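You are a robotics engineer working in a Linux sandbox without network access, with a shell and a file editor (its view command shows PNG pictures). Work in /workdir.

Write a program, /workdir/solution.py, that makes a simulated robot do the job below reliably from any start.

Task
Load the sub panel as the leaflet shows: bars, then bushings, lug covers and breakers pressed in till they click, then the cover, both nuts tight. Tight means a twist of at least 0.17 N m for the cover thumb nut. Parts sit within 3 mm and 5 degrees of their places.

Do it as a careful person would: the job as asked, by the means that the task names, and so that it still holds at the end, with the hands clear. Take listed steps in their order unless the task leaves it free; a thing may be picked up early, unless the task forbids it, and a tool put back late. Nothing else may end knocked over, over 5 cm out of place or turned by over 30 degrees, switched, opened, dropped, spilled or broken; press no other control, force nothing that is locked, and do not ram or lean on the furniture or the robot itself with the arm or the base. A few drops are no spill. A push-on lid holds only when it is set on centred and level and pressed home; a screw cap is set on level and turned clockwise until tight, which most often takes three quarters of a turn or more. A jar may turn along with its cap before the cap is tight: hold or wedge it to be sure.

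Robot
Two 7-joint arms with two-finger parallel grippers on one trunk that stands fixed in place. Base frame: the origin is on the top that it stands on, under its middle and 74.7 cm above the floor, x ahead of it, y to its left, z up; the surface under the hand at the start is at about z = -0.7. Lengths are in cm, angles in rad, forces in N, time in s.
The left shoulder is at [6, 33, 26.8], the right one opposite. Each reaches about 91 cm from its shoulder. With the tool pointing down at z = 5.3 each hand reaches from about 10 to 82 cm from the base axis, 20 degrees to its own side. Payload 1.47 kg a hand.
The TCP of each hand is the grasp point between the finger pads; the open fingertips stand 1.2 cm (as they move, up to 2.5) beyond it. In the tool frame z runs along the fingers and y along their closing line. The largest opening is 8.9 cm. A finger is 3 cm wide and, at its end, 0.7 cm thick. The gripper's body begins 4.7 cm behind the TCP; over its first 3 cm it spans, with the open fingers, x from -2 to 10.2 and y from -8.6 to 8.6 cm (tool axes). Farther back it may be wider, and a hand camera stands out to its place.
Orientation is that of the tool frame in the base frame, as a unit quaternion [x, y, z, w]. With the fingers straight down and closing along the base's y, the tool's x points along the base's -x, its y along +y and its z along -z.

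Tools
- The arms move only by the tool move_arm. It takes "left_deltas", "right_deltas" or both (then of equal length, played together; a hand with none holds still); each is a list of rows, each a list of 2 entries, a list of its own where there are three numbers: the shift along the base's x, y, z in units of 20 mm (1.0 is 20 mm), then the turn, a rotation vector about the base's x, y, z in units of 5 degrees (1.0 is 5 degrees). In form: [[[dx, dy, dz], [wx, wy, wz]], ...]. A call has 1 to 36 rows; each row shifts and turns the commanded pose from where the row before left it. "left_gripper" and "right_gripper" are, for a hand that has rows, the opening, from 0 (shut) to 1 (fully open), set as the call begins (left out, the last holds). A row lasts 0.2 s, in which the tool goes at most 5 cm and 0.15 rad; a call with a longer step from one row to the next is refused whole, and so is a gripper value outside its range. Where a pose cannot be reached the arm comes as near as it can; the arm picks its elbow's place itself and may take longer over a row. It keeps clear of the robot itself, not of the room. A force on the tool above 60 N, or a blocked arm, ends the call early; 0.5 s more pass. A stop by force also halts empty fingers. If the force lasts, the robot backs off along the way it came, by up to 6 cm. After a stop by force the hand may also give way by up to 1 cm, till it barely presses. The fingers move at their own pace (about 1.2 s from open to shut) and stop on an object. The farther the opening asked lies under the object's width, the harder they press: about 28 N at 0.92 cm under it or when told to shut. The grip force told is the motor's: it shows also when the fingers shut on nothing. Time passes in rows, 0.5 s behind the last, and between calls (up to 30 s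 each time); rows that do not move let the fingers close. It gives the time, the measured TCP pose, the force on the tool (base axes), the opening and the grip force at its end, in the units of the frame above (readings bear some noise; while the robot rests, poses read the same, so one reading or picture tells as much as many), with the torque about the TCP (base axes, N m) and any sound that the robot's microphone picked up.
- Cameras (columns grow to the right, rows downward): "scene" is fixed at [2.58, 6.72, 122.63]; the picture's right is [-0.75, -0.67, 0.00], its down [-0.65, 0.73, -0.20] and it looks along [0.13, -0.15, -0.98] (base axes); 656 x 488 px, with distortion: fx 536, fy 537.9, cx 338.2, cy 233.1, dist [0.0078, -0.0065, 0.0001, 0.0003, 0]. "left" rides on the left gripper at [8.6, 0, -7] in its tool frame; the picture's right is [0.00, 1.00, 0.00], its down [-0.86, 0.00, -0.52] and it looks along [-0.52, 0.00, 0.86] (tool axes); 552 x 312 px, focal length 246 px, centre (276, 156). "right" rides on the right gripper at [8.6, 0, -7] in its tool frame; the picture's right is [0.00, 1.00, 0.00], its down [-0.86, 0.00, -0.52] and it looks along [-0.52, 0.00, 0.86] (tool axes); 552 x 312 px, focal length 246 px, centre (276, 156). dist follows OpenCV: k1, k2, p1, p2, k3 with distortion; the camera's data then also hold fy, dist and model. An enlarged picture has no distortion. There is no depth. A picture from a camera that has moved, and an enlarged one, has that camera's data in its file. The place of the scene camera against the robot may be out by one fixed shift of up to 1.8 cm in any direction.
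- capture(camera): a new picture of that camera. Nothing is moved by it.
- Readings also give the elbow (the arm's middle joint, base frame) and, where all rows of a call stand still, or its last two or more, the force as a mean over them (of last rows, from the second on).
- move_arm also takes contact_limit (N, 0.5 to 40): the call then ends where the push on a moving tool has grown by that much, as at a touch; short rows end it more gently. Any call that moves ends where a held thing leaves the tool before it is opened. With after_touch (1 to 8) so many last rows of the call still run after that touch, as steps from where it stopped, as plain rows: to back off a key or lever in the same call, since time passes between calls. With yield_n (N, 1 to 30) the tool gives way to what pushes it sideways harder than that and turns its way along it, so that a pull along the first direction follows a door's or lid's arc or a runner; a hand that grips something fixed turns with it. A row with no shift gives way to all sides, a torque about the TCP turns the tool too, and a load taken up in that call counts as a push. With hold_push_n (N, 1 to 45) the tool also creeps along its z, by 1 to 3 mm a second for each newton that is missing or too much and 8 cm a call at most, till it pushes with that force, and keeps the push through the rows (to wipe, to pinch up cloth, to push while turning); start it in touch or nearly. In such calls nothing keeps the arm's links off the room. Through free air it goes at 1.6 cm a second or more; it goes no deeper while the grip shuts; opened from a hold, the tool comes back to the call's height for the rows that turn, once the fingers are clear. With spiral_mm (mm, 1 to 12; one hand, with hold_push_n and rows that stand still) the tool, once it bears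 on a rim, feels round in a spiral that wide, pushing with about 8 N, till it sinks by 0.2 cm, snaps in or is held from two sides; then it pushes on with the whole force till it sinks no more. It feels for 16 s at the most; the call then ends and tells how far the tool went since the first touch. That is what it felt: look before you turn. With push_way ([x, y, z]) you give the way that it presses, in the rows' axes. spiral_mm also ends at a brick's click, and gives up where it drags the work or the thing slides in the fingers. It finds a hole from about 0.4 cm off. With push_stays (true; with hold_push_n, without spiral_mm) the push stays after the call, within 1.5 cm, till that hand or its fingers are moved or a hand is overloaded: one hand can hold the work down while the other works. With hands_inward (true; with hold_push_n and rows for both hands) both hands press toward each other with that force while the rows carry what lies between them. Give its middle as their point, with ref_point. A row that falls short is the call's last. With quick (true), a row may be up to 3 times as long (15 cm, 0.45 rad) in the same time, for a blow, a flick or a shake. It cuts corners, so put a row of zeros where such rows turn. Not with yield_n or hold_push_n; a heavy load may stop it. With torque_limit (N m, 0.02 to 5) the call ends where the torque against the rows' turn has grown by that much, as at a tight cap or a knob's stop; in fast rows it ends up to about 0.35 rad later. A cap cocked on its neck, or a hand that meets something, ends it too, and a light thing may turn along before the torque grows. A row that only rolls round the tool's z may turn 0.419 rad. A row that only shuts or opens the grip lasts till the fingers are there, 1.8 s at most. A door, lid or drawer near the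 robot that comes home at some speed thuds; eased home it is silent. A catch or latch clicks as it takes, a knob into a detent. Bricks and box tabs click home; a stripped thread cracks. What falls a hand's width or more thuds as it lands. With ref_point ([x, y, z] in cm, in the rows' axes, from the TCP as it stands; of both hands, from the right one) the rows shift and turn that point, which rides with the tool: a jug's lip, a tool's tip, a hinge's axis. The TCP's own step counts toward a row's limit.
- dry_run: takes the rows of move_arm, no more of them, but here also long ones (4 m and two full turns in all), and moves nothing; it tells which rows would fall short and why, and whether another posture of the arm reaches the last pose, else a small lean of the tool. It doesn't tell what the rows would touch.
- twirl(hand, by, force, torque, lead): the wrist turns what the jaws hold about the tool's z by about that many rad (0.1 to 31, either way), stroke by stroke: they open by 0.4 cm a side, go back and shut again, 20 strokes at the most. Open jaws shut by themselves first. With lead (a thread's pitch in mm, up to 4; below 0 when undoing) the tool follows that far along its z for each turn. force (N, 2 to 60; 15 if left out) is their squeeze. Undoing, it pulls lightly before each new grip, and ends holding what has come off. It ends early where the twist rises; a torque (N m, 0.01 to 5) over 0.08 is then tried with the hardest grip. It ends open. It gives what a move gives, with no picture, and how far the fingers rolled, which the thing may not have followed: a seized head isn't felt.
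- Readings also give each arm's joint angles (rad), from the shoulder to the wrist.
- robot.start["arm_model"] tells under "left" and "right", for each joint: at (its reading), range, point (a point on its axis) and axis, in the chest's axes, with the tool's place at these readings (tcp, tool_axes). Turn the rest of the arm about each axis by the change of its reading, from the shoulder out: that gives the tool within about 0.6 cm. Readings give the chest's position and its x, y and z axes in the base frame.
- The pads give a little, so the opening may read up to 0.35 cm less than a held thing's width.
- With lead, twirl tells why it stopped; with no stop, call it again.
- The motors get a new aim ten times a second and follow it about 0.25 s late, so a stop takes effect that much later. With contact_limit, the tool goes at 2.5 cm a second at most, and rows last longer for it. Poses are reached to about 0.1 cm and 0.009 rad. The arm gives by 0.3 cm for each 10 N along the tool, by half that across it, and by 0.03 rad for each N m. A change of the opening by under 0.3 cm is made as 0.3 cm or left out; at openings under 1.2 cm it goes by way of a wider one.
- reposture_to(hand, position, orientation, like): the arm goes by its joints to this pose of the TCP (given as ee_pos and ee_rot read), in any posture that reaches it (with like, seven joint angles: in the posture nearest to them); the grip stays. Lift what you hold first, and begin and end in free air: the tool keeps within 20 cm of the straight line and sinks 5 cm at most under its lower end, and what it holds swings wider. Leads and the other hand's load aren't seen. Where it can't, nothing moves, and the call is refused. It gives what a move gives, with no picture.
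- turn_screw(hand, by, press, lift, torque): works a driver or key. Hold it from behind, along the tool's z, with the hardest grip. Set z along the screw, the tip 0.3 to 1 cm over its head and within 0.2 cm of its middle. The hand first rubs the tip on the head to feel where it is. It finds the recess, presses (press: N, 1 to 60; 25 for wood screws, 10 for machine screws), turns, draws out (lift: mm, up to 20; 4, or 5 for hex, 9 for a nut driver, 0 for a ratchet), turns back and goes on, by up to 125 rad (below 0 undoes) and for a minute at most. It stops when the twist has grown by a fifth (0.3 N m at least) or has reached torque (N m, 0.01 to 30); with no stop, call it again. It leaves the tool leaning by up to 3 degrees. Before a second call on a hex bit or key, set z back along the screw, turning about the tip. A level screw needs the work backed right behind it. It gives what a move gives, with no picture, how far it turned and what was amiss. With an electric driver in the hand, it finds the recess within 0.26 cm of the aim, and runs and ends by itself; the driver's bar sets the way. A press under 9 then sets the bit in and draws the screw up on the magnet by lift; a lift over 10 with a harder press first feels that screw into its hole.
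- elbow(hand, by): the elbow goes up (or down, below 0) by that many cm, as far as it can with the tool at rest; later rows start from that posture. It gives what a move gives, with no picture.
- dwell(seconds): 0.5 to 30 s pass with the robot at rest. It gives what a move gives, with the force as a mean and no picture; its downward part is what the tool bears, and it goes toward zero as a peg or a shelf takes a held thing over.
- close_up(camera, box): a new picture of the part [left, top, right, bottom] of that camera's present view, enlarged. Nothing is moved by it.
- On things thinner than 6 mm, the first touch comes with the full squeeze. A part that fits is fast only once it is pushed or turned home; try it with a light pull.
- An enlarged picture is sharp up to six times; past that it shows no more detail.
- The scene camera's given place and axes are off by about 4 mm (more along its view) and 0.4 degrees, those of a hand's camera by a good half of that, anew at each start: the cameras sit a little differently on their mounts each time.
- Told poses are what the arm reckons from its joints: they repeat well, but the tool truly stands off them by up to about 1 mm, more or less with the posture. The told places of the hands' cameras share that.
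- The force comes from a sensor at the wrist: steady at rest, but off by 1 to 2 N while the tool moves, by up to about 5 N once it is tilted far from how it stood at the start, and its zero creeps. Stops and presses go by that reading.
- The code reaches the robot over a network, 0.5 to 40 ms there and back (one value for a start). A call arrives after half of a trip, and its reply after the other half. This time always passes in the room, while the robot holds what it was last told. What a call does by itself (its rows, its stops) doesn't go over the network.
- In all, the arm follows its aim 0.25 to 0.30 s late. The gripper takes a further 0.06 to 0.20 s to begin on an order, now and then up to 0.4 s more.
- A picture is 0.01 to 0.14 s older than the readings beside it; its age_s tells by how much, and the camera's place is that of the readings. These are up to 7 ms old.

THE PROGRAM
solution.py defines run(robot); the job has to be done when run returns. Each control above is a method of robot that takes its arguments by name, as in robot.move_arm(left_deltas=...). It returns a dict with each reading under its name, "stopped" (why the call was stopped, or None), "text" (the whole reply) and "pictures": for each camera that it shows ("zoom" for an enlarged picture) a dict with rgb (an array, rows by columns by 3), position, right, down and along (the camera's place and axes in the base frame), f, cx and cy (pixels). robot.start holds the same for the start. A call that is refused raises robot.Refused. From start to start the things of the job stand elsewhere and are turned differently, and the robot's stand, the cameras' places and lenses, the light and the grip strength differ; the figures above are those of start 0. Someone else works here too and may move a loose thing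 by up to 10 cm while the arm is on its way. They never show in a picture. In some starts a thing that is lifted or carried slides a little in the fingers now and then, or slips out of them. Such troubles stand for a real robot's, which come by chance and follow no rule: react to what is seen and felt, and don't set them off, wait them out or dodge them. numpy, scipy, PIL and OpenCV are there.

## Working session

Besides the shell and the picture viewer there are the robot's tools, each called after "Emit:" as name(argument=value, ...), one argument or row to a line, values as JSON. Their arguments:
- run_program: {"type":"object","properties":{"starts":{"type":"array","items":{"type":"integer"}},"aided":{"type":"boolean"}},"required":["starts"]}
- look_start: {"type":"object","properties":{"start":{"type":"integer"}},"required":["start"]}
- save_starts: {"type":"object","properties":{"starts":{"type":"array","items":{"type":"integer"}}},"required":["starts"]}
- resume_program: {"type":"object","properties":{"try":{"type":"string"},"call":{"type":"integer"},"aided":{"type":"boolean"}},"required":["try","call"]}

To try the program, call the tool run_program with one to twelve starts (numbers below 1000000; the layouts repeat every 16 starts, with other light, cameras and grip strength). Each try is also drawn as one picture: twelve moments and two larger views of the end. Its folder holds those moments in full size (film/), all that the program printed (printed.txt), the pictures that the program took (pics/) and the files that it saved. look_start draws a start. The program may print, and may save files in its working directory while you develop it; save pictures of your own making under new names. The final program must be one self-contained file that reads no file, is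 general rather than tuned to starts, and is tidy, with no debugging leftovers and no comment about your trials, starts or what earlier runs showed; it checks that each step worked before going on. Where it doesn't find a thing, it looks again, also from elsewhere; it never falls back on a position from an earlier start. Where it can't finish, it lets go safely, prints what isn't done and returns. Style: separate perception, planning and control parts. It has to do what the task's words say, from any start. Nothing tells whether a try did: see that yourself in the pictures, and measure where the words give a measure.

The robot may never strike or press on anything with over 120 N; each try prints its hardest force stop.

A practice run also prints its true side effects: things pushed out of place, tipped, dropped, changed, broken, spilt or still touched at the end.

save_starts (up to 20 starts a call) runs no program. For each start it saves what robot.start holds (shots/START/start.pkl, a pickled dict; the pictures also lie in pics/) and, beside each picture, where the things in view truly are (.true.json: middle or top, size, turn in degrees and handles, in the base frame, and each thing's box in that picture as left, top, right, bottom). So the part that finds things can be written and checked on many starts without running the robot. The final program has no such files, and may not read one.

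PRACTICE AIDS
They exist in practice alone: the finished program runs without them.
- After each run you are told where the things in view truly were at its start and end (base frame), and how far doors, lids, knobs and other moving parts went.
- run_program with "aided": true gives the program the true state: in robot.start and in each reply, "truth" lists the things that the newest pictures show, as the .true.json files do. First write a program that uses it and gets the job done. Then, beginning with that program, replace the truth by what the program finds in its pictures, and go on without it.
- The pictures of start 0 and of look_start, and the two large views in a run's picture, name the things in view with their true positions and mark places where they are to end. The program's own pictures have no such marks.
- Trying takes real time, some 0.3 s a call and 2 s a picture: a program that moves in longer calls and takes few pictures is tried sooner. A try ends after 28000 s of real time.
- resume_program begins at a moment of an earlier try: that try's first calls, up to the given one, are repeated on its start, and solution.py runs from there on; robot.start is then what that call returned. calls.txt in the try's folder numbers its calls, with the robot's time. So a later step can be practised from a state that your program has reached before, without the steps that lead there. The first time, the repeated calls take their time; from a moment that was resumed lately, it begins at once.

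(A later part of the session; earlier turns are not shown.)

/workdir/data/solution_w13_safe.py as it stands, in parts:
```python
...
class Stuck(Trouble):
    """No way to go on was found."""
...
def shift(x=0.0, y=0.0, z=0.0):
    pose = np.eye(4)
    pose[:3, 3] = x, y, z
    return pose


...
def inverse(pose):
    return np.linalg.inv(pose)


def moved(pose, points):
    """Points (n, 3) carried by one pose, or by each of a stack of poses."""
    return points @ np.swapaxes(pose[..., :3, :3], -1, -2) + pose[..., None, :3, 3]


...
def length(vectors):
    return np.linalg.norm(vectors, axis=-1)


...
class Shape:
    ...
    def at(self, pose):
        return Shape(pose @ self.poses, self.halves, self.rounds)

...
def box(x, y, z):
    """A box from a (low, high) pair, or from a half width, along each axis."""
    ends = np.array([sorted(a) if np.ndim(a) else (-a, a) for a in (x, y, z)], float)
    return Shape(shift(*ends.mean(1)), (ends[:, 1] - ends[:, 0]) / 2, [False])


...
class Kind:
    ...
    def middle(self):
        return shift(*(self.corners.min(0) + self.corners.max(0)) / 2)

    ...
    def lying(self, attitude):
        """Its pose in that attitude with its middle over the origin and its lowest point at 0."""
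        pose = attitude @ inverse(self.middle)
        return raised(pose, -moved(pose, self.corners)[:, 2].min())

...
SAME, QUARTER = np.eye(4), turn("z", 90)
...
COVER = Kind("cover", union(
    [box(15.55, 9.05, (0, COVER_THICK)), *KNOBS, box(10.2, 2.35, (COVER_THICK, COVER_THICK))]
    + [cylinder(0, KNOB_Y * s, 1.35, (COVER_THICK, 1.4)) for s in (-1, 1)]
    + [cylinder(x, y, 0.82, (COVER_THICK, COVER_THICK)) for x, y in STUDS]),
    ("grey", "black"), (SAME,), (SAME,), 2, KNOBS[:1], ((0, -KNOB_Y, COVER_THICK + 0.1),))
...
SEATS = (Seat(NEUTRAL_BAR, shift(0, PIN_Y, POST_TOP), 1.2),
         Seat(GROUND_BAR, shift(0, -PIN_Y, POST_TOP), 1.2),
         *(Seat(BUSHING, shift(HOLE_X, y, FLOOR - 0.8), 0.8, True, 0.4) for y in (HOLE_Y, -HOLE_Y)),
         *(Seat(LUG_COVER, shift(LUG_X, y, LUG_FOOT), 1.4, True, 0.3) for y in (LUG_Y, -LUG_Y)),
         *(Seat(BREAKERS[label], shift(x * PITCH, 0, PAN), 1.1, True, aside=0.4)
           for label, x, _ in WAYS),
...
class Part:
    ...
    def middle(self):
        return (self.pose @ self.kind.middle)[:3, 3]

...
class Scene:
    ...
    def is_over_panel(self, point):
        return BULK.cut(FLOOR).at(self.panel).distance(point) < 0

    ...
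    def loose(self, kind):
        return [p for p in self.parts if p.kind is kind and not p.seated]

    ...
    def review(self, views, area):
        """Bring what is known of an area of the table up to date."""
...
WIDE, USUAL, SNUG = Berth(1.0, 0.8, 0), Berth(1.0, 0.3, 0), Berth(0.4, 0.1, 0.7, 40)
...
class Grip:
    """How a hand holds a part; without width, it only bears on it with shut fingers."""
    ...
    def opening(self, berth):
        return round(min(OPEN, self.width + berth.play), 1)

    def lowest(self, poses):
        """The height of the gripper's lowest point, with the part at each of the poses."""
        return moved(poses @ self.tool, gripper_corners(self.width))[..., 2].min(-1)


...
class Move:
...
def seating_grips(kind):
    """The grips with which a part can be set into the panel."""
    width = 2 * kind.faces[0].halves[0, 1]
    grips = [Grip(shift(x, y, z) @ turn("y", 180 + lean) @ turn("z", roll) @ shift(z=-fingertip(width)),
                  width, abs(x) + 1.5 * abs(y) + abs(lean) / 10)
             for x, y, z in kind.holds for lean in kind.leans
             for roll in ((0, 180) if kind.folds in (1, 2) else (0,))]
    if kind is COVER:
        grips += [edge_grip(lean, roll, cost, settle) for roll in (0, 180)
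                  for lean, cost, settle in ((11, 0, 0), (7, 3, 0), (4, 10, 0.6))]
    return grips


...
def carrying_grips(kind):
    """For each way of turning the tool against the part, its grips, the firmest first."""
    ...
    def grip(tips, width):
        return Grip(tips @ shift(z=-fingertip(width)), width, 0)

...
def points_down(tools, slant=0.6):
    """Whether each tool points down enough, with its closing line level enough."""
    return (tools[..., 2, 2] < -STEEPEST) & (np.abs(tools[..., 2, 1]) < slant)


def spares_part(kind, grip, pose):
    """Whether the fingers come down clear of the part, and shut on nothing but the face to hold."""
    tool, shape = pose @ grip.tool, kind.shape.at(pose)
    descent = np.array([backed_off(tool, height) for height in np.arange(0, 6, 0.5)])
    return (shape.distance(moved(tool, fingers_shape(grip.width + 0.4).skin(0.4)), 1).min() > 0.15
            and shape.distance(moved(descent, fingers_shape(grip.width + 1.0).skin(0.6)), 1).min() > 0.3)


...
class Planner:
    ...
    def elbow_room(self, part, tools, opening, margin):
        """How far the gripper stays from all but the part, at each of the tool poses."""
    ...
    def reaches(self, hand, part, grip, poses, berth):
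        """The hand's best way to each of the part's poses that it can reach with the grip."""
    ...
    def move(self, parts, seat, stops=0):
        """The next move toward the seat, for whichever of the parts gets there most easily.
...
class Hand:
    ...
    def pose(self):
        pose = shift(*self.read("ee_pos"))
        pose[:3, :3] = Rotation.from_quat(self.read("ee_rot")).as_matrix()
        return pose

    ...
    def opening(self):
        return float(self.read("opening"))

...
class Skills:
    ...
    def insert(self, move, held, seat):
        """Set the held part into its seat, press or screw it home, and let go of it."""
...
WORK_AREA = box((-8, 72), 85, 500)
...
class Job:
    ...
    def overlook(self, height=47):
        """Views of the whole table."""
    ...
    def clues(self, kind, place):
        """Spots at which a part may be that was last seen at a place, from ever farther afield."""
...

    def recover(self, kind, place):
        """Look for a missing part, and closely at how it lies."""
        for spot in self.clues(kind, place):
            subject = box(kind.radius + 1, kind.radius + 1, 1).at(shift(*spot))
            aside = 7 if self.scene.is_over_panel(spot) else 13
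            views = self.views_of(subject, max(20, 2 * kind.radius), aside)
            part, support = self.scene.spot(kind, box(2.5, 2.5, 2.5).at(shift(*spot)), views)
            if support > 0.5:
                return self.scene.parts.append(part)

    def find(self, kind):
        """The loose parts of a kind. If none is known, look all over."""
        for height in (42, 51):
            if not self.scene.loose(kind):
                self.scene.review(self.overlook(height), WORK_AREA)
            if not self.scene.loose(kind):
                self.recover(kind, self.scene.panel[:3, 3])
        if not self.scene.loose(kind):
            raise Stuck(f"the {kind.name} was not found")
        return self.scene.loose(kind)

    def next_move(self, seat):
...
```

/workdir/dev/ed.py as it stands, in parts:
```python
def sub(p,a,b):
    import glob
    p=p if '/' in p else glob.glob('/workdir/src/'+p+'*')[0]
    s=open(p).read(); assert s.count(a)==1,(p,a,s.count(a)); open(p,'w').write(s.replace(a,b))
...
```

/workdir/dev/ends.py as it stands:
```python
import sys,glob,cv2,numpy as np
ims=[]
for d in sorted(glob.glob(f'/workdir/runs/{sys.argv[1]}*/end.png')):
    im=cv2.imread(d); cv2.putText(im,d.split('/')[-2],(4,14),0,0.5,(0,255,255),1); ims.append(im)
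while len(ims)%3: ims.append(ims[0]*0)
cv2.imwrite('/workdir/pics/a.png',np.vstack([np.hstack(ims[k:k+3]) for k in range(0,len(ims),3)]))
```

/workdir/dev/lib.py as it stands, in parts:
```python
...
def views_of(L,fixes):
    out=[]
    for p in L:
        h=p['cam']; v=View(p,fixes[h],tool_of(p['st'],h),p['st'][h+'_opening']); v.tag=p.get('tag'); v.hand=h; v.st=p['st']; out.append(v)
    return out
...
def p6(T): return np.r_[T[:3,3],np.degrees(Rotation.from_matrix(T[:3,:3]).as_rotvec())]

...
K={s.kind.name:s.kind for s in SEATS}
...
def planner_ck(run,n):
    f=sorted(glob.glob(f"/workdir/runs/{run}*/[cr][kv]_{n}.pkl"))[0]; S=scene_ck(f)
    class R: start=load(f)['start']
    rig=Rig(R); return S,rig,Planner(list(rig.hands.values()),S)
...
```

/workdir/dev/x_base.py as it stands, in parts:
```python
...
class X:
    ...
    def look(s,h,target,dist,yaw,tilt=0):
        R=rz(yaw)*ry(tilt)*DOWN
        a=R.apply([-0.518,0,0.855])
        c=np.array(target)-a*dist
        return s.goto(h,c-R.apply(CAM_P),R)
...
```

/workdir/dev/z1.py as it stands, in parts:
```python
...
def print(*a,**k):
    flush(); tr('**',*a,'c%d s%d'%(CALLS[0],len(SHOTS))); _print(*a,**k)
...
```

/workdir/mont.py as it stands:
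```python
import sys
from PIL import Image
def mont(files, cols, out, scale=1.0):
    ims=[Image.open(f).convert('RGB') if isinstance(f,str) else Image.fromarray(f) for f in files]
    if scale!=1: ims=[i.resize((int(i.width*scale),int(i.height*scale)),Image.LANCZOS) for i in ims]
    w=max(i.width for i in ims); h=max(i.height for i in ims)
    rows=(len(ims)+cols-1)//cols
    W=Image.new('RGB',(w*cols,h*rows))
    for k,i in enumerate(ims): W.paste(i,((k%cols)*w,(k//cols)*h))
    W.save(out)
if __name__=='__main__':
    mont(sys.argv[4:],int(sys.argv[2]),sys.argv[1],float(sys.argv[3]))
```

```bash
cd /workdir && for s in 107 109; do echo == $s; grep -v -e '^  seen' -e '^  inhand' -e '^    ' -e '^  shows True' runs/061_start$s/trace.txt | cut -c1-150 | sed -n '1,75p' | grep -n -A14 DROP | head -60; done
```

```text
== 107
8:** DROP at [-14.8 8.3] z17
9-** Looking again: dropped. c372 s104
10-  search [37.6 -3.1 16.5]
11-  review [38 -3] c392 t723 gone [] new ['lug cover[52.6 -14.6 0.9]up1.0'] missing [] strays 5
12-  spot [53 -15 1] [2] c406 s120+4 t749 [52.6 -14.5 0.6] tilt180 sup0.73 []
13-lug cover right SEAT from [49.4 -18.1 0.6] up1.0 w2.1 tilt0 cost13 c406 t749
14-lug cover left to [50 13]up0 from [52.6 -14.5 0.6] up-1.0 w2.1 tilt30 cost28 c469 t896
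15-lug cover left to [50 14]up1 from [50.0 14.0 0.7] up0.0 w2.1 tilt38 cost15 c500 t970
16-lug cover left SEAT from [50.0 14.0 0.7] up1.0 w2.1 tilt0 cost5 c524 t1022
17-60 A breaker left to [51 18]up0 from [12.5 -23.1 2.1] up0.0 w5.6 tilt30 cost28 c587 t1175
18-60 A breaker left to [58 26]up1 from [54.0 20.0 2.1] up0.0 w7.6 tilt30 cost12 c612 t1239
19-60 A breaker left SEAT from [58.0 26.0 2.9] up1.0 w4.4 tilt0 cost5 c634 t1285
20-20 A breaker right to [40 -48]up1 from [37.7 -46.6 0.9] up-0.0 w7.6 tilt30 cost16 c686 t1387
21-20 A breaker right SEAT from [40.0 -48.0 2.9] up1.0 w4.4 tilt0 cost9 c713 t1437
22-15 A breaker right to [40 -48]up1 from [38.7 -63.6 0.9] up-0.0 w7.6 tilt45 cost16 c767 t1525
--
25:** DROP at [1.2 3.4] z15
26-** Looking again: dropped. c814 s180
27-  search [31.7 -18.6 15.4]
28-  review [32 -19] c838 t1621 gone [] new [] missing ['15 A breaker'] strays 9
29-  spot [40 -28 1] [2] c855 s196+4 t1647 [35.5 -28.4 4.0] tilt165 sup0.30 []
30-  spot [16 -22 1] [2] c873 s200+4 t1679 [19.9 -24.6 4.1] tilt173 sup0.51 []
31-15 A breaker right to [34 -46]up1 from [25.2 -48.0 0.9] up-0.0 w7.6 tilt45 cost23 c873 t1682
32-15 A breaker right SEAT from [34.0 -46.0 2.9] up1.0 w4.4 tilt0 cost15 c897 t1758
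33-30 A breaker right to [38 -41]up0 from [41.3 -32.9 2.0] up0.0 w7.6 tilt0 cost21 c946 t1820
34-30 A breaker right to [38 -46]up1 from [40.0 -44.0 2.1] up0.0 w7.6 tilt45 cost14 c970 t1863
35-30 A breaker right SEAT from [38.0 -46.0 2.9] up1.0 w4.4 tilt0 cost8 c995 t1895
36-GFI breaker right to [32 -48]up1 from [19.8 -66.8 1.0] up-0.0 w7.6 tilt30 cost21 c1039 t1976
37-GFI breaker right SEAT from [32.0 -48.0 2.9] up1.0 w4.4 tilt0 cost13 c1064 t2021
38-** Trying again: the GFI breaker met something above its seat. c1090 s238
39-GFI breaker right SEAT from [32.0 -48.0 2.9] up1.0 w4.4 tilt0 cost13 c1090 t2065
--
70:** DROP at [-24.1 -1.1] z14
71-** Looking again: dropped. c1571 s354
72-  search [28.6 6.6 17.4]
73-  review [29 7] c1596 t2785 gone ['thumb nut'] new [] missing ['cover', 'thumb nut'] strays 6
74-  spot [29 7 5] [12] c1608 s370+4 t2822 [29.3 7.5 6.4] tilt30 sup0.87 [('nel cover', 30)]
75-  spot [29 8 6] [2] c1621 s374+4 t2860 [29.3 7.4 6.4] tilt30 sup0.93 [('nel cover', 30)]
== 109
9:** DROP at [-11.5 8.3] z16
10-** Looking again: dropped. c335 s102
11-  search [38.3 -12.7 15.7]
12-  review [38 -13] c360 t711 gone [] new [] missing ['lug cover'] strays 7
13-  spot [20 -10 1] [2] c377 s118+4 t747 [22.8 -13.7 4.5] tilt34 sup0.25 []
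14-  spot [46 5 1] [2] c391 s122+4 t779 [50.0 3.1 2.3] tilt50 sup0.30 []
15-  spot [20 -19 1] [2] c405 s126+4 t813 [24.0 -21.5 0.2] tilt99 sup0.03 []
16-  spot [30 -14 6] [5] c418 s130+4 t849 [29.5 -9.9 -0.6] tilt86 sup-0.14 []
17-  spot [30 -24 6] [5] c431 s134+4 t885 [22.9 -22.8 -0.7] tilt121 sup-0.46 []
18-  spot [35 6 2] [5] c443 s138+4 t917 [33.8 6.7 -0.3] tilt90 sup0.26 []
19-  spot [29 -34 6] [5] c458 s142+4 t954 [28.6 -37.5 2.3] tilt0 sup0.86 [('lug cover', 0)]
20-  spot [29 -37 2] [2] c475 s146+4 t992 [28.6 -37.5 2.3] tilt0 sup0.73 [('lug cover', 0)]
21-lug cover left SEAT from [50.2 1.9 0.2] up1.0 w2.1 tilt10 cost14 c475 t993
22-lug cover right to [29 -36]up1 from [28.6 -37.5 2.3] up1.0 w0.0 tilt0 cost18 c535 t1141
23-  search [29.2 -36.4 2.3]
--
46:** DROP at [12.3 6.7] z12
47-** Looking again: dropped. c958 s274
48-  search [35.7 -36.4 12.6]
49-  review [36 -36] c982 t2077 gone ['lug cover'] new [] missing ['lug cover', '15 A breaker'] strays 9
50-  spot [19 -36 1] [2] c997 s290+4 t2103 [24.2 -36.3 2.0] tilt122 sup0.06 []
51-  spot [19 -28 1] [2] c1020 s294+4 t2144 [22.7 -30.4 3.3] tilt144 sup0.34 []
52-  spot [29 -34 6] [5] c1032 s298+4 t2175 [28.7 -34.4 5.2] tilt98 sup0.68 [('e breaker', 98)]
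53-  spot [29 -34 5] [2] c1044 s302+4 t2204 [28.7 -34.4 5.1] tilt99 sup0.76 [('e breaker', 98)]
54-15 A breaker right to [20 -60]up1 from [10.4 -60.2 0.5] up0.0 w7.6 tilt45 cost33 c1044 t2206
55-15 A breaker right SEAT from [20.0 -60.0 2.4] up1.0 w4.4 tilt0 cost17 c1075 t2260
56-   heard: pop c1118
57-30 A breaker right to [21 -62]up0 from [26.7 -45.5 1.6] up0.0 w7.6 tilt45 cost21 c1122 t2349
58-30 A breaker right to [24 -60]up1 from [24.0 -60.0 1.6] up0.0 w7.6 tilt45 cost17 c1146 t2393
59-30 A breaker right SEAT from [24.0 -60.0 2.4] up1.0 w4.4 tilt0 cost10 c1173 t2426
60-   heard: pop c1208
```

```bash
cd /workdir && sed -n 312,348p src/e_grasp.py; cat src/f_control.py
```

```text
        cost = (0.6 * np.maximum(0, size + 7 - room) + 0.3 * np.maximum(0, 12 - headroom)
                + 0.3 * np.maximum(0, stretch - 12) + 0.02 * length(spots - part.middle)
                + 0.03 * length(spots - scene.panel[:3, 3]))
        cost[(room < size + 1.5) | (stretch > 28) | (scene.top.distance(spots) > -12)] = np.inf
        for _ in range(8):
            if np.isfinite(cost.min()):
                spot = spots[np.argmin(cost)]
                cost[length(spots - spot) < 7] = np.inf
                yield shift(*spot)

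    def takings(self, hand, part, pose, lying, berth):
        """Grips with which the hand can lift the part from a pose, and put it down as it is to lie."""
        poses, ground = pose @ part.kind.spins, self.scene.ground(part.kind, pose)
        space, found = self.space(hand, part), []
        for grips in carrying_grips(part.kind):
            tool = grips[0].tool
            usable = poses[points_down(poses @ tool) & points_down(lying @ tool, 0.1)]
            if len(usable) and space.tracks((usable[::len(usable) // 9 + 1] @ tool)[:, None]):
                grips = [g for g in grips if g.lowest(lying) > 0.3 - berth.fall
                         and g.lowest(usable).max() > ground + berth.headroom]
                options = ((grip, take) for grip in grips[:3] + grips[3::len(grips) // berth.grips + 1]
                           for take in self.reaches(hand, part, grip, usable, berth)[:1]
                           if spares_part(part.kind, grip, take.pose))
                found += itertools.islice(options, 1)
        return sorted(found, key=lambda f: f[0].cost + f[1].cost)[:4]

    def stagings(self, hand, part, pose, lying, partners, berth):
        """Moves of the part from a pose to open places that the partners reach too, best first."""
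        takings = self.takings(hand, part, pose, lying, berth)
        for spot in self.free_spots(part, {hand, *partners}) if takings else ():
            goals, moves = np.array([spot @ turn("z", a) @ lying for a in range(0, 360, 30)]), []
            for grip, take in takings:
                fall = np.clip(0.6 - grip.lowest(lying), 0, berth.fall)
                moves += [Move(part, hand, grip, take, leave, False)
                          for leave in self.reaches(hand, part, grip, raised(goals, fall), WIDE)]
            while moves:
                best = by_cost(moves)[0]
# =============================================================================
# Control: the hands and their cameras
# =============================================================================

GIVE = np.array([0.017, 0.017, 0.033])  # how far the arm yields, in cm to the newton
THREAD_PITCH = 0.1
TIGHT = 0.24    # N m, with a margin over the 0.17 that is asked for


class Rig:
    """The link to the robot, with its newest readings."""

    def __init__(self, robot):
        self.robot, self.reading, self.clicks = robot, robot.start, 0
        self.slipped = False    # whether the loss of the part that was gripped last has been told
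        self.hands = {name: Hand(self, name) for name in ("left", "right")}

    def call(self, tool, **arguments):
        """Run one of the robot's controls, and take note of its readings, clicks and slips."""
        try:
            reply = getattr(self.robot, tool)(**arguments)
        except self.robot.Refused as refusal:
            raise Refusal(f"{tool} was refused: {refusal}") from None
        if "left_ee_pos" in reply:
            self.reading = reply
        self.clicks += any(line.startswith("heard") and ("snap" in line or "click" in line)
                           for line in reply["text"].splitlines())
        if "left the tool" in (reply.get("stopped") or ""):
            if not self.slipped:
                self.slipped = True
                raise Lost("the part slipped out of the fingers")
            if tool == "reposture_to":
                return self.call(tool, **arguments)
        return reply

    def other(self, hand):
        return next(h for h in self.hands.values() if h is not hand)


class Hand:
    """One arm with its gripper and camera."""

    def __init__(self, rig, name):
        self.rig, self.name = rig, name
        self.chain = Chain(rig.reading, name)
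        self.lens = Lens()

    def read(self, what):
        return np.array(self.rig.reading[f"{self.name}_{what}"], float)

    @property
    def pose(self):
        pose = shift(*self.read("ee_pos"))
        pose[:3, :3] = Rotation.from_quat(self.read("ee_rot")).as_matrix()
        return pose

    @property
    def posture(self):
        return self.read("joint angles")

    @property
    def opening(self):
        return float(self.read("opening"))

    @property
    def height(self):
        return self.read("ee_pos")[2]

    @property
    def force(self):
        return self.read("wrist_force")

    @property
    def holding(self):
        return self.read("grip_force") > 8 and self.opening > 0.4

    def play(self, steps, opening=None, **options):
        """Run rows given as shifts in cm and rotation vectors in rad."""
        rows = [[(step[:3] / 2).tolist(), (np.degrees(step[3:]) / 5).tolist()] for step in steps]
        options[f"{self.name}_deltas"] = rows
        if opening is not None:
            options[f"{self.name}_gripper"] = float(np.clip(opening / OPEN, 0, 1))
        return self.rig.call("move_arm", **options)

    def advance(self, goal, pace, **options):
        """Go straight to a pose, at most pace cm a row; tell why it stopped short, if it did."""
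        step = gap(self.pose, goal)
        count = int(max(length(step[:3]) / pace, length(step[3:]) / 0.14)) + 1
        for first in range(0, count, 36):
            stopped = self.play([step / count] * min(36, count - first), **options)["stopped"]
            if stopped:
                return stopped
        return None

    def glide(self, goal, pace=2.0):
        """Go straight to a pose through free air."""
        stopped = self.advance(goal, pace)
        if stopped:
            raise Trouble(f"the {self.name} arm was stopped: {stopped}")

    def align(self, goal):
        """Go to a pose, and make up for what the arm stays off it."""
        for _ in range(3):
            if length(gap(self.pose, goal)[:2]) > 0.03 or abs(gap(self.pose, goal)[2]) > 0.1:
                self.advance(goal, 0.3, contact_limit=8.0)

    def feel(self, goal, limit=6.0, pace=0.15):
        """Go slowly toward a pose till something is in the way; tell how far short it ended."""
        self.advance(goal, pace, contact_limit=limit)
        return self.height - goal[2, 3]

    def bear(self, push, idle):
        """One step toward pushing straight down with a force, and giving way sideways.

        Idle is the force reading in free air. Tells the load that the tool then bears.
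        """
        steps = np.zeros((3, 6))
        steps[0, :3] = (self.force - idle - (0, 0, push)) * GIVE
        self.play(steps)
        return self.force - idle

    def sink(self, goal, idle, push=4.0):
        """Bear down lightly while the tool gets nearer to a pose; tell how far short it stays."""
        heights = [np.inf, np.inf, self.height]
        while heights[-3] - heights[-1] > 0.04 and heights[-1] > goal[2, 3]:
            self.bear(push, idle)
            heights.append(self.height)
        return heights[-1] - goal[2, 3]

    def spiral(self):
        self.play(np.zeros((6, 6)), hold_push_n=8, spiral_mm=3, push_way=[0, 0, -1])

    def find_way_in(self, goal, lead):
        """Lower the tool lightly toward a pose, and feel round about it till the part goes in.

        Gives the force reading of the free tool.
        """
        idle = self.force
        for along in (0, -0.12, 0.12):
            aim = shift(*goal[:2, 0] * along) @ goal
            self.align(raised(aim, lead + 0.3))
            self.feel(raised(aim, -0.2), 3.0, 0.06)
            if all(self.sink(goal, idle, push) > lead / 2 for push in (4.0, 7.5)):
                self.spiral()
            if self.sink(goal, idle) < lead / 2 and length(gap(self.pose, goal)[:2]) < 0.45:
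                return idle
            self.relax(idle)
            self.glide(raised(self.pose, goal[2, 3] + lead + 0.6 - self.height))
        raise Trouble("the part does not go into its seat")

    def press(self, lowest, idle, most=49):
        """Push down harder and harder while the tool is above a height; tell whether something clicked."""
        clicks, load = self.rig.clicks, 0.0
        for _ in range(20):
            load = self.bear(min(load + 8, most + 4), idle)[2]
            if self.rig.clicks > clicks or self.rig.reading["stopped"] or load > most or self.height < lowest:
                break
        return self.rig.clicks > clicks

    def screw_down(self, goal, thread, width, degrees):
        """Turn a nut down its stud, stroke by stroke; tell whether it got tight at its place.

        On its way back the hand gives way to the side push that it felt during the stroke.
        """
        start = raised(goal, thread) @ turn("z", -degrees / 2)
        stroke = np.array([0, 0, -THREAD_PITCH, 0, 0, -2 * np.pi]) * degrees / 360
        self.set_opening(width + 1.0)
        back = gap(self.pose, start)
        for count in range(15 * 360 // degrees):
            self.play([back / 12] * 12)
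            idle = self.force
            self.set_opening(width - 1.2)
            if not self.holding:
                return False
            gripped, descent = self.force, count * THREAD_PITCH * degrees / 360
            stroke[2] *= descent < thread
            stopped = self.play([stroke / 6] * 6, torque_limit=TIGHT / 2)["stopped"]
            if stopped and self.tighten():
                return descent > thread / 2
            push = (gripped + self.force) / 2 - idle
            self.set_opening(width + 1.0)
            back = gap(self.pose, raised(start, -min(descent, thread)))
            if not stopped:
                back[:2], back[3:] = (push * GIVE / 2)[:2], -stroke[3:]
        return False

    def tighten(self):
        """Twist the gripped nut; tell whether it twice stood up to the full torque."""
        tries = (self.rig.call("twirl", hand=self.name, by=0.6, lead=10 * THREAD_PITCH, torque=TIGHT)
                 for _ in range(2))
        return all("rose to the torque" in (reply["stopped"] or "") for reply in tries)

    def relax(self, idle):
        for _ in range(5):
            if length(self.force - idle) > 2.5:
                self.bear(0, idle)

    def set_opening(self, opening):
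        return self.play([np.zeros(6)], opening)

    def grasp(self, width):
        """Shut the fingers firmly; tell whether they have stopped on something of that width."""
        self.set_opening(max(0.0, width - 1.2))
        self.rig.slipped = False
        return self.holding and abs(self.opening - width + 0.1) < 0.35

    def swing(self, end, start=None):
        """Go by the joints to a posture, in stretches short enough to foresee."""
        start = self.posture if start is None else start
        pose = self.chain.tool(end[None])[0]
        stretch = np.abs((end - start) * SWEEP).max()
        if stretch < 1.0:
            try:
                stopped = self.rig.call(
                    "reposture_to", hand=self.name, position=pose[:3, 3].tolist(), like=end.tolist(),
                    orientation=Rotation.from_matrix(pose[:3, :3]).as_quat().tolist())["stopped"]
                if stopped:
                    raise Trouble(f"the {self.name} arm was stopped: {stopped}")
                return
            except Refusal:
                if stretch < 0.15:
                    return self.glide(pose)
        self.swing((start + end) / 2, start)
        self.swing(end, (start + end) / 2)

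    def picture(self, window=None):
        """A picture of the whole view, or of a window (left, top, right, bottom) of it."""
        if window is None:
            shot = self.rig.call("capture", camera=self.name)["pictures"][self.name]
        else:
            reply = self.rig.call("close_up", camera=self.name, box=[float(w) for w in window])
            shot = reply["pictures"]["zoom"]
        return View(shot, self.lens, self.pose, self.opening, self.posture)

    def tiles(self):
        """Four enlarged pictures that make up the whole view."""
        return [self.picture((x, y, x + 276, y + 156)) for y in (0, 156) for x in (0, 276)]

    def focus(self, shape, margin):
        """An enlarged picture of a shape, with a margin in cm round it."""
        local = moved(inverse(self.pose @ CAMERA), shape.skin(1.0))
        pixels = (276, 156) + 246 * local[:, :2] / np.maximum(local[:, 2:], 2)
        border = 246 * margin / max(2, local[:, 2].mean())
        low, high = (np.clip(p, 0, (552, 312)) for p in (pixels.min(0) - border, pixels.max(0) + border))
        size = np.array([552, 312]) * max(1 / 6, *((high - low) / (552, 312)))
        corner = np.clip((low + high - size) / 2, 0, (552, 312) - size)
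        return self.picture((*corner, *(corner + size)))
```

```bash
cd /workdir && for s in 103 111; do echo == $s; ls runs/061_start$s/st_*; grep -v -e '^  seen' -e '^  inhand' -e '^    ' -e '^  shows True' runs/061_start$s/trace.txt | cut -c1-150 | grep -A9 -m1 '^cover'; done; python3 dev/ends.py 061
```

```text
== 103
runs/061_start103/st_2132.pkl
runs/061_start103/st_962.pkl
cover left SEAT from [39.1 40.7 2.2] up1.0 w5.5 tilt11 cost14 c1576 t3064
** DROP at [-17.2 12.3] z16
** Looking again: dropped. c1601 s435
  search [42.2 17.4 17.9]
  review [42 17] c1621 t3112 gone ['thumb nut'] new ['cover[66.0 7.7 1.3]up1.0'] missing ['thumb nut'] strays 10
  spot [66 8 1] [2] c1632 s451+4 t3129 [61.5 9.4 0.3] tilt5 sup-0.99 []
  spot [41 11 1] [2] c1645 s455+4 t3150 [40.8 18.0 5.1] tilt145 sup0.06 []
  spot [43 25 1] [2] c1658 s459+4 t3170 [38.0 19.2 4.2] tilt142 sup0.74 []
cover left to [43 20]up-1 from [38.0 19.2 4.2] up-0.8 w0.0 tilt0 cost3 c1658 t3187
** Looking again: the fingertips did not touch the cover. c1670 s466
== 111
runs/061_start111/st_1619.pkl
cover left SEAT from [20.2 65.6 1.9] up1.0 w2.2 tilt5 cost20 c1198 t2368
** DROP at [-10.2 8.5] z16
** Looking again: dropped. c1224 s253
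  search [33.2 30.3 17.5]
  review [33 30] c1248 t2414 gone ['thumb nut', 'thumb nut'] new ['thumb nut[18.3 42.8 0.4]up1.0'] missing ['cover', 'thumb nut'] strays 14
  spot [37 33 1] [2] c1261 s269+4 t2432 [34.5 32.7 7.5] tilt52 sup0.75 [('nel cover', 52)]
cover left to [39 33]up1 from [34.5 32.7 7.5] up0.6 w0.0 tilt0 cost5 c1261 t2448
** Looking again: the fingertips did not touch the cover. c1273 s276
  search [33.7 32.3 15.8]
  review [34 32] c1298 t2486 gone ['thumb nut'] new [] missing ['cover', 'thumb nut', 'thumb nut'] strays 12
```

View /workdir/pics/a.png

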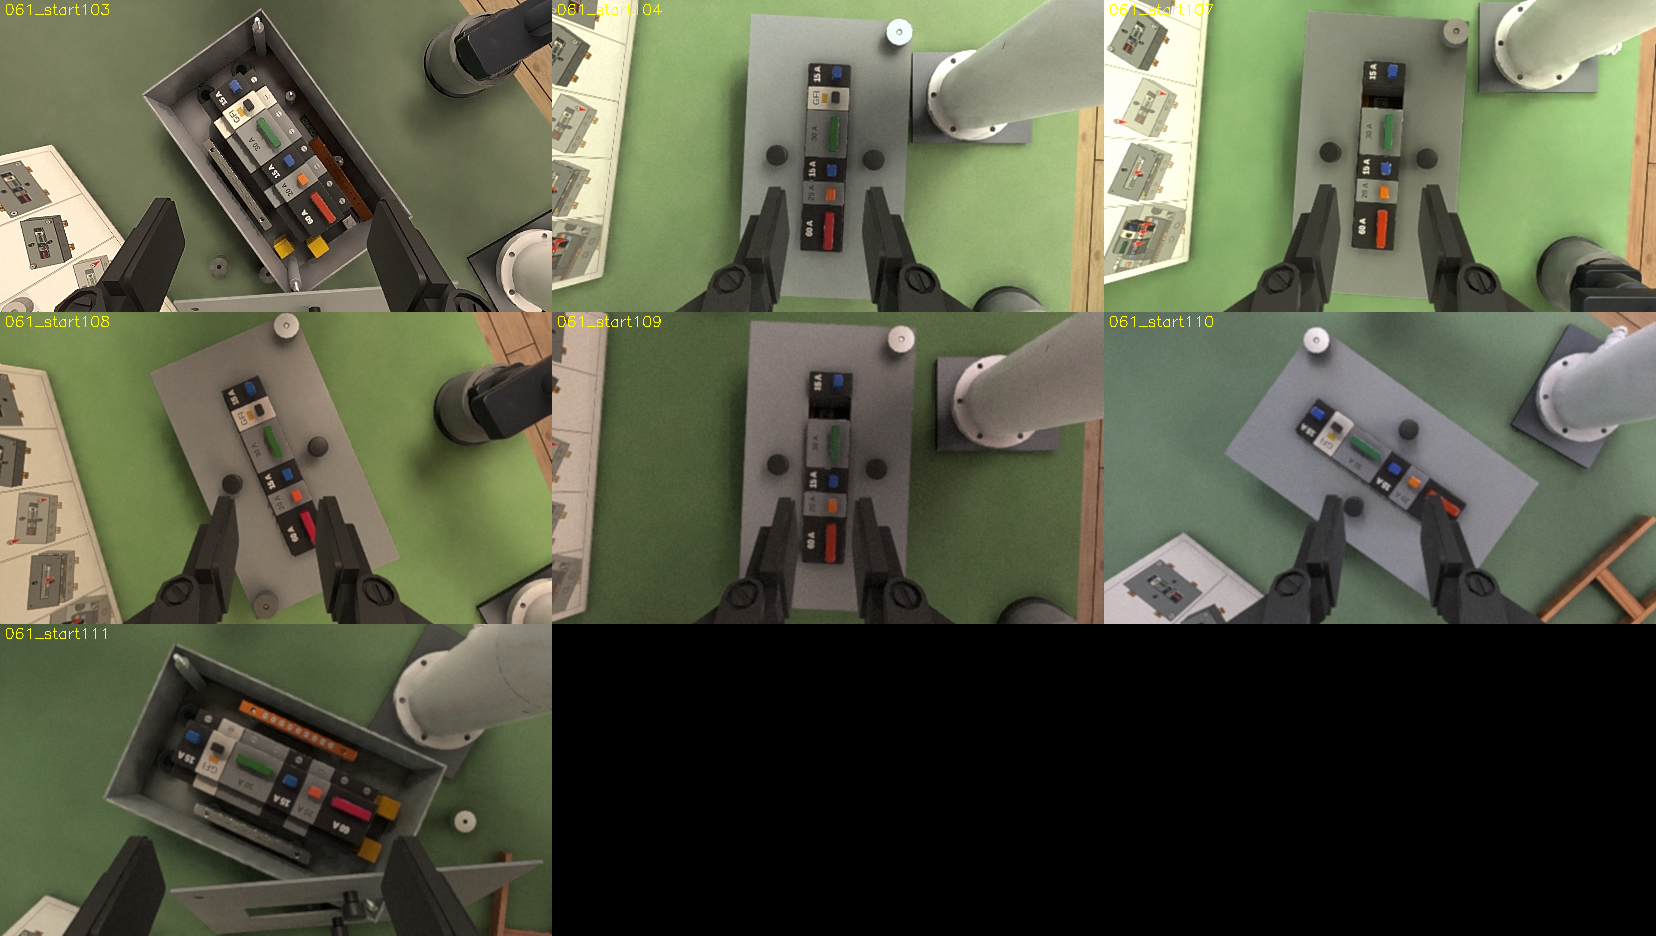

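```bash
cd /workdir && cp -r src data/src_w13a && cat dev/ed.py && python3 - <<'E'
import sys; sys.path.insert(0,'dev')
from ed import *
sub('e_','''    if kind is COVER:
        return [[grip] for grip in seating_grips(kind)]
''','''    if kind is COVER:
        crosswise = [Grip(grip.tool @ QUARTER, grip.width, 30) for grip in seating_grips(kind)[:2]]
        return [[grip] for grip in seating_grips(kind) + crosswise]
''')
sub('h_','''    def recover(self, kind, place):
        """Look for a missing part, and closely at how it lies."""
        for spot in self.clues(kind, place):
            subject = box(kind.radius + 1, kind.radius + 1, 1).at(shift(*spot))
            aside = 7 if self.scene.is_over_panel(spot) else 13
            views = self.views_of(subject, max(20, 2 * kind.radius), aside)
            part, support = self.scene.spot(kind, box(2.5, 2.5, 2.5).at(shift(*spot)), views)
            if support > 0.5:
                return self.scene.parts.append(part)

    def find(self, kind):
        """The loose parts of a kind. If none is known, look all over."""
        for height in (42, 51):
            if not self.scene.loose(kind):
                self.scene.review(self.overlook(height), WORK_AREA)
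            if not self.scene.loose(kind):
                self.recover(kind, self.scene.panel[:3, 3])
        if not self.scene.loose(kind):
            raise Stuck(f"the {kind.name} was not found")
        return self.scene.loose(kind)
''','''    def look_closely(self, kind, spot):
        """The part of a kind that lies at a spot, or None. What shows off to one side gets a second look."""
        for _ in range(2):
            subject = box(kind.radius + 1, kind.radius + 1, 1).at(shift(*spot))
            aside = 7 if self.scene.is_over_panel(spot) else 13
            views = self.views_of(subject, max(20, 2 * kind.radius), aside)
            part, support = self.scene.spot(kind, box(2.5, 2.5, 2.5).at(shift(*spot)), views)
            if support < 0.5:
                break
            if support > 0.65 or length(part.middle - spot) < 2:
                return part
            spot = part.middle
        return None

    def recover(self, kind, place):
        """Look for a missing part, and note how it lies."""
        finds = (self.look_closely(kind, spot) for spot in self.clues(kind, place))
        part = next(filter(None, finds), None)
        if part:
            self.scene.parts.append(part)

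    def find(self, kind):
        """The loose parts of a kind that may be taken next; one that has fallen into the panel comes first.

        If none is known, look all over.
        """
        scene = self.scene
        for height in (42, 51):
            if not scene.loose(kind):
                scene.review(self.overlook(height), WORK_AREA)
            if not scene.loose(kind):
                self.recover(kind, scene.panel[:3, 3])
        if not scene.loose(kind):
            raise Stuck(f"the {kind.name} was not found")
        return [part for part in scene.loose(kind) if scene.is_over_panel(part.middle)] or scene.loose(kind)
''')
E
cat > /tmp/t1.py <<'E'
import sys; sys.path.insert(0,'/workdir/dev')
from lib import *
for run,n,kind in (('061_start111',1261,'cover'),('061_start110',334,'bushing'),('061_start104',438,'bushing'),('061_start109',1044,'15 A breaker'),('061_start109',475,'lug cover')):
    S,rig,P=planner_ck(run,n); k=K[kind]; t=time.time()
    seat=[s for s in SEATS if s.kind is k][0]
    parts=[p for p in S.loose(k) if S.is_over_panel(p.middle)] or S.loose(k)
    try:
        m=P.move(parts,seat); tl=m.take.pose@m.grip.tool
        print(run,m.hand.name,m.seats,m.grip.width,'tilt',np.degrees(np.arccos(-tl[2,2])).round(),m.leave.pose[:3,3],m.cost,moved(inverse(S.panel),parts[0].middle[None]),time.time()-t)
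    except Stuck as e: print(run,e)
E
python3 /tmp/t1.py
```

```text
def sub(p,a,b):
    import glob
    p=p if '/' in p else glob.glob('/workdir/src/'+p+'*')[0]
    s=open(p).read(); assert s.count(a)==1,(p,a,s.count(a)); open(p,'w').write(s.replace(a,b))
def between(p,a,z,b):
    """replace from the start of a up to (not including) z"""
    import glob
    p=p if '/' in p else glob.glob('/workdir/src/'+p+'*')[0]
    s=open(p).read(); assert s.count(a)==1,(p,a,s.count(a)); i=s.index(a); j=s.index(z,i+1) if z else len(s); open(p,'w').write(s[:i]+b+s[j:])
061_start111 left False 0 tilt 0.0 [38.614 33.059  6.691] 5.688721587314158 [[-12.518   9.974   7.846]] 13.50003695487976
061_start110 right False 2.9 tilt 8.0 [ 56.    -20.     -0.685] 23.628399484825707 [[12.731  3.043  2.478]] 14.73129940032959
061_start104 no hand can get hold of the bushing
061_start109 left False 5.58 tilt 60.0 [16.    15.275  0.368] 31.984103012582025 [[10.474 -0.467  5.997]] 15.536776542663574
061_start109 right False 0 tilt 0.0 [ 29.183 -36.42    1.225] 17.606465028494515 [[13.55  -0.429  3.116]] 26.81209087371826
```

```bash
cd /workdir && cat > /tmp/t1.py <<'E'
import sys; sys.path.insert(0,'/workdir/dev')
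from lib import *
S,rig,P=planner_ck('061_start104',438); k=K['bushing']
p=[p for p in S.loose(k) if S.is_over_panel(p.middle)][0]
print(p6(inverse(S.panel)@p.pose)); print(moved(inverse(S.panel),S.strays.poses[:,:3,3]).round(1), S.strays.halves.round(1))
S,rig,P=planner_ck('061_start111',1261); p=S.loose(COVER)[0]
print(p.pose, S.table, moved(p.pose,COVER.corners)[:,2].min())
for gs in carrying_grips(COVER):
    g=gs[0]
    for pose in p.pose@COVER.spins:
        t=pose@g.tool
        if points_down(t): print(g.width,g.cost,t[:3,3],t[:3,2],t[2,1].round(2),g.lowest(pose).round(1),P.elbow_room(p,t[None],g.opening(SNUG),0.1),spares_part(COVER,g,pose),[len(P.reaches(h,p,g,pose[None],SNUG)) for h in P.hands])
print([spares_part(COVER,gs[0],SAME) for gs in carrying_grips(COVER)],[gs[0].lowest(COVER.lying(SAME)).round(2) for gs in carrying_grips(COVER)],[bool(points_down(gs[0].tool,0.1)) for gs in carrying_grips(COVER)])
E
python3 /tmp/t1.py
```

```text
[12.512  3.092  1.372  0.     0.    42.851]
[[-30.   -3.6   0.7]
 [ -1.8  11.1   0.7]
 [  1.2 -13.2   0.7]
 [ 20.3  28.7   0.7]
 [ -1.5  34.8   0.7]
 [-45.1 -21.    0.7]
 [ 46.1  -9.3   0.7]
 [-27.7 -22.7   0.7]
 [ 51.5 -15.4   0.7]
 [-37.1  -8.7  -0.6]] [[11.9  3.4  0.7]
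 [ 3.5  1.8  0.7]
 [ 0.9  0.6  0.7]
 [ 0.6  0.7  0.7]
 [21.6  9.7  0.7]
 [ 0.9  3.   0.7]
 [ 0.5  1.7  0.7]
 [ 0.5  0.5  0.7]
 [ 0.3  0.3  0.7]
 [14.   7.5  1.4]]
[[ 0.566  0.51   0.648 33.69 ]
 [-0.824  0.35   0.445 32.191]
 [ 0.    -0.786  0.618  6.691]
 [ 0.     0.     0.     1.   ]] -0.3822826573949447 -0.4237925448194524
2.17 30 [32.985 31.708 12.38 ] [-0.648 -0.445 -0.618] 0.0 8.7 [0.05] False [0, 0]
2.17 30 [38.083 35.207  4.521] [-0.648 -0.445 -0.618] -0.0 1.8 [0.788] False [0, 0]
2.17 30 [32.985 31.708 12.38 ] [-0.648 -0.445 -0.618] -0.0 9.7 [0.05] False [0, 0]
2.17 30 [38.083 35.207  4.521] [-0.648 -0.445 -0.618] 0.0 0.8 [-0.073] False [0, 0]
[np.False_, np.False_, np.True_, np.True_, np.True_, np.True_, np.True_, np.True_, np.False_, np.False_] [np.float64(0.35), np.float64(0.35), np.float64(-0.84), np.float64(-0.39), np.float64(0.35), np.float64(-0.84), np.float64(-0.39), np.float64(0.35), np.float64(0.35), np.float64(0.35)] [True, True, False, False, True, False, False, True, True, True]
```

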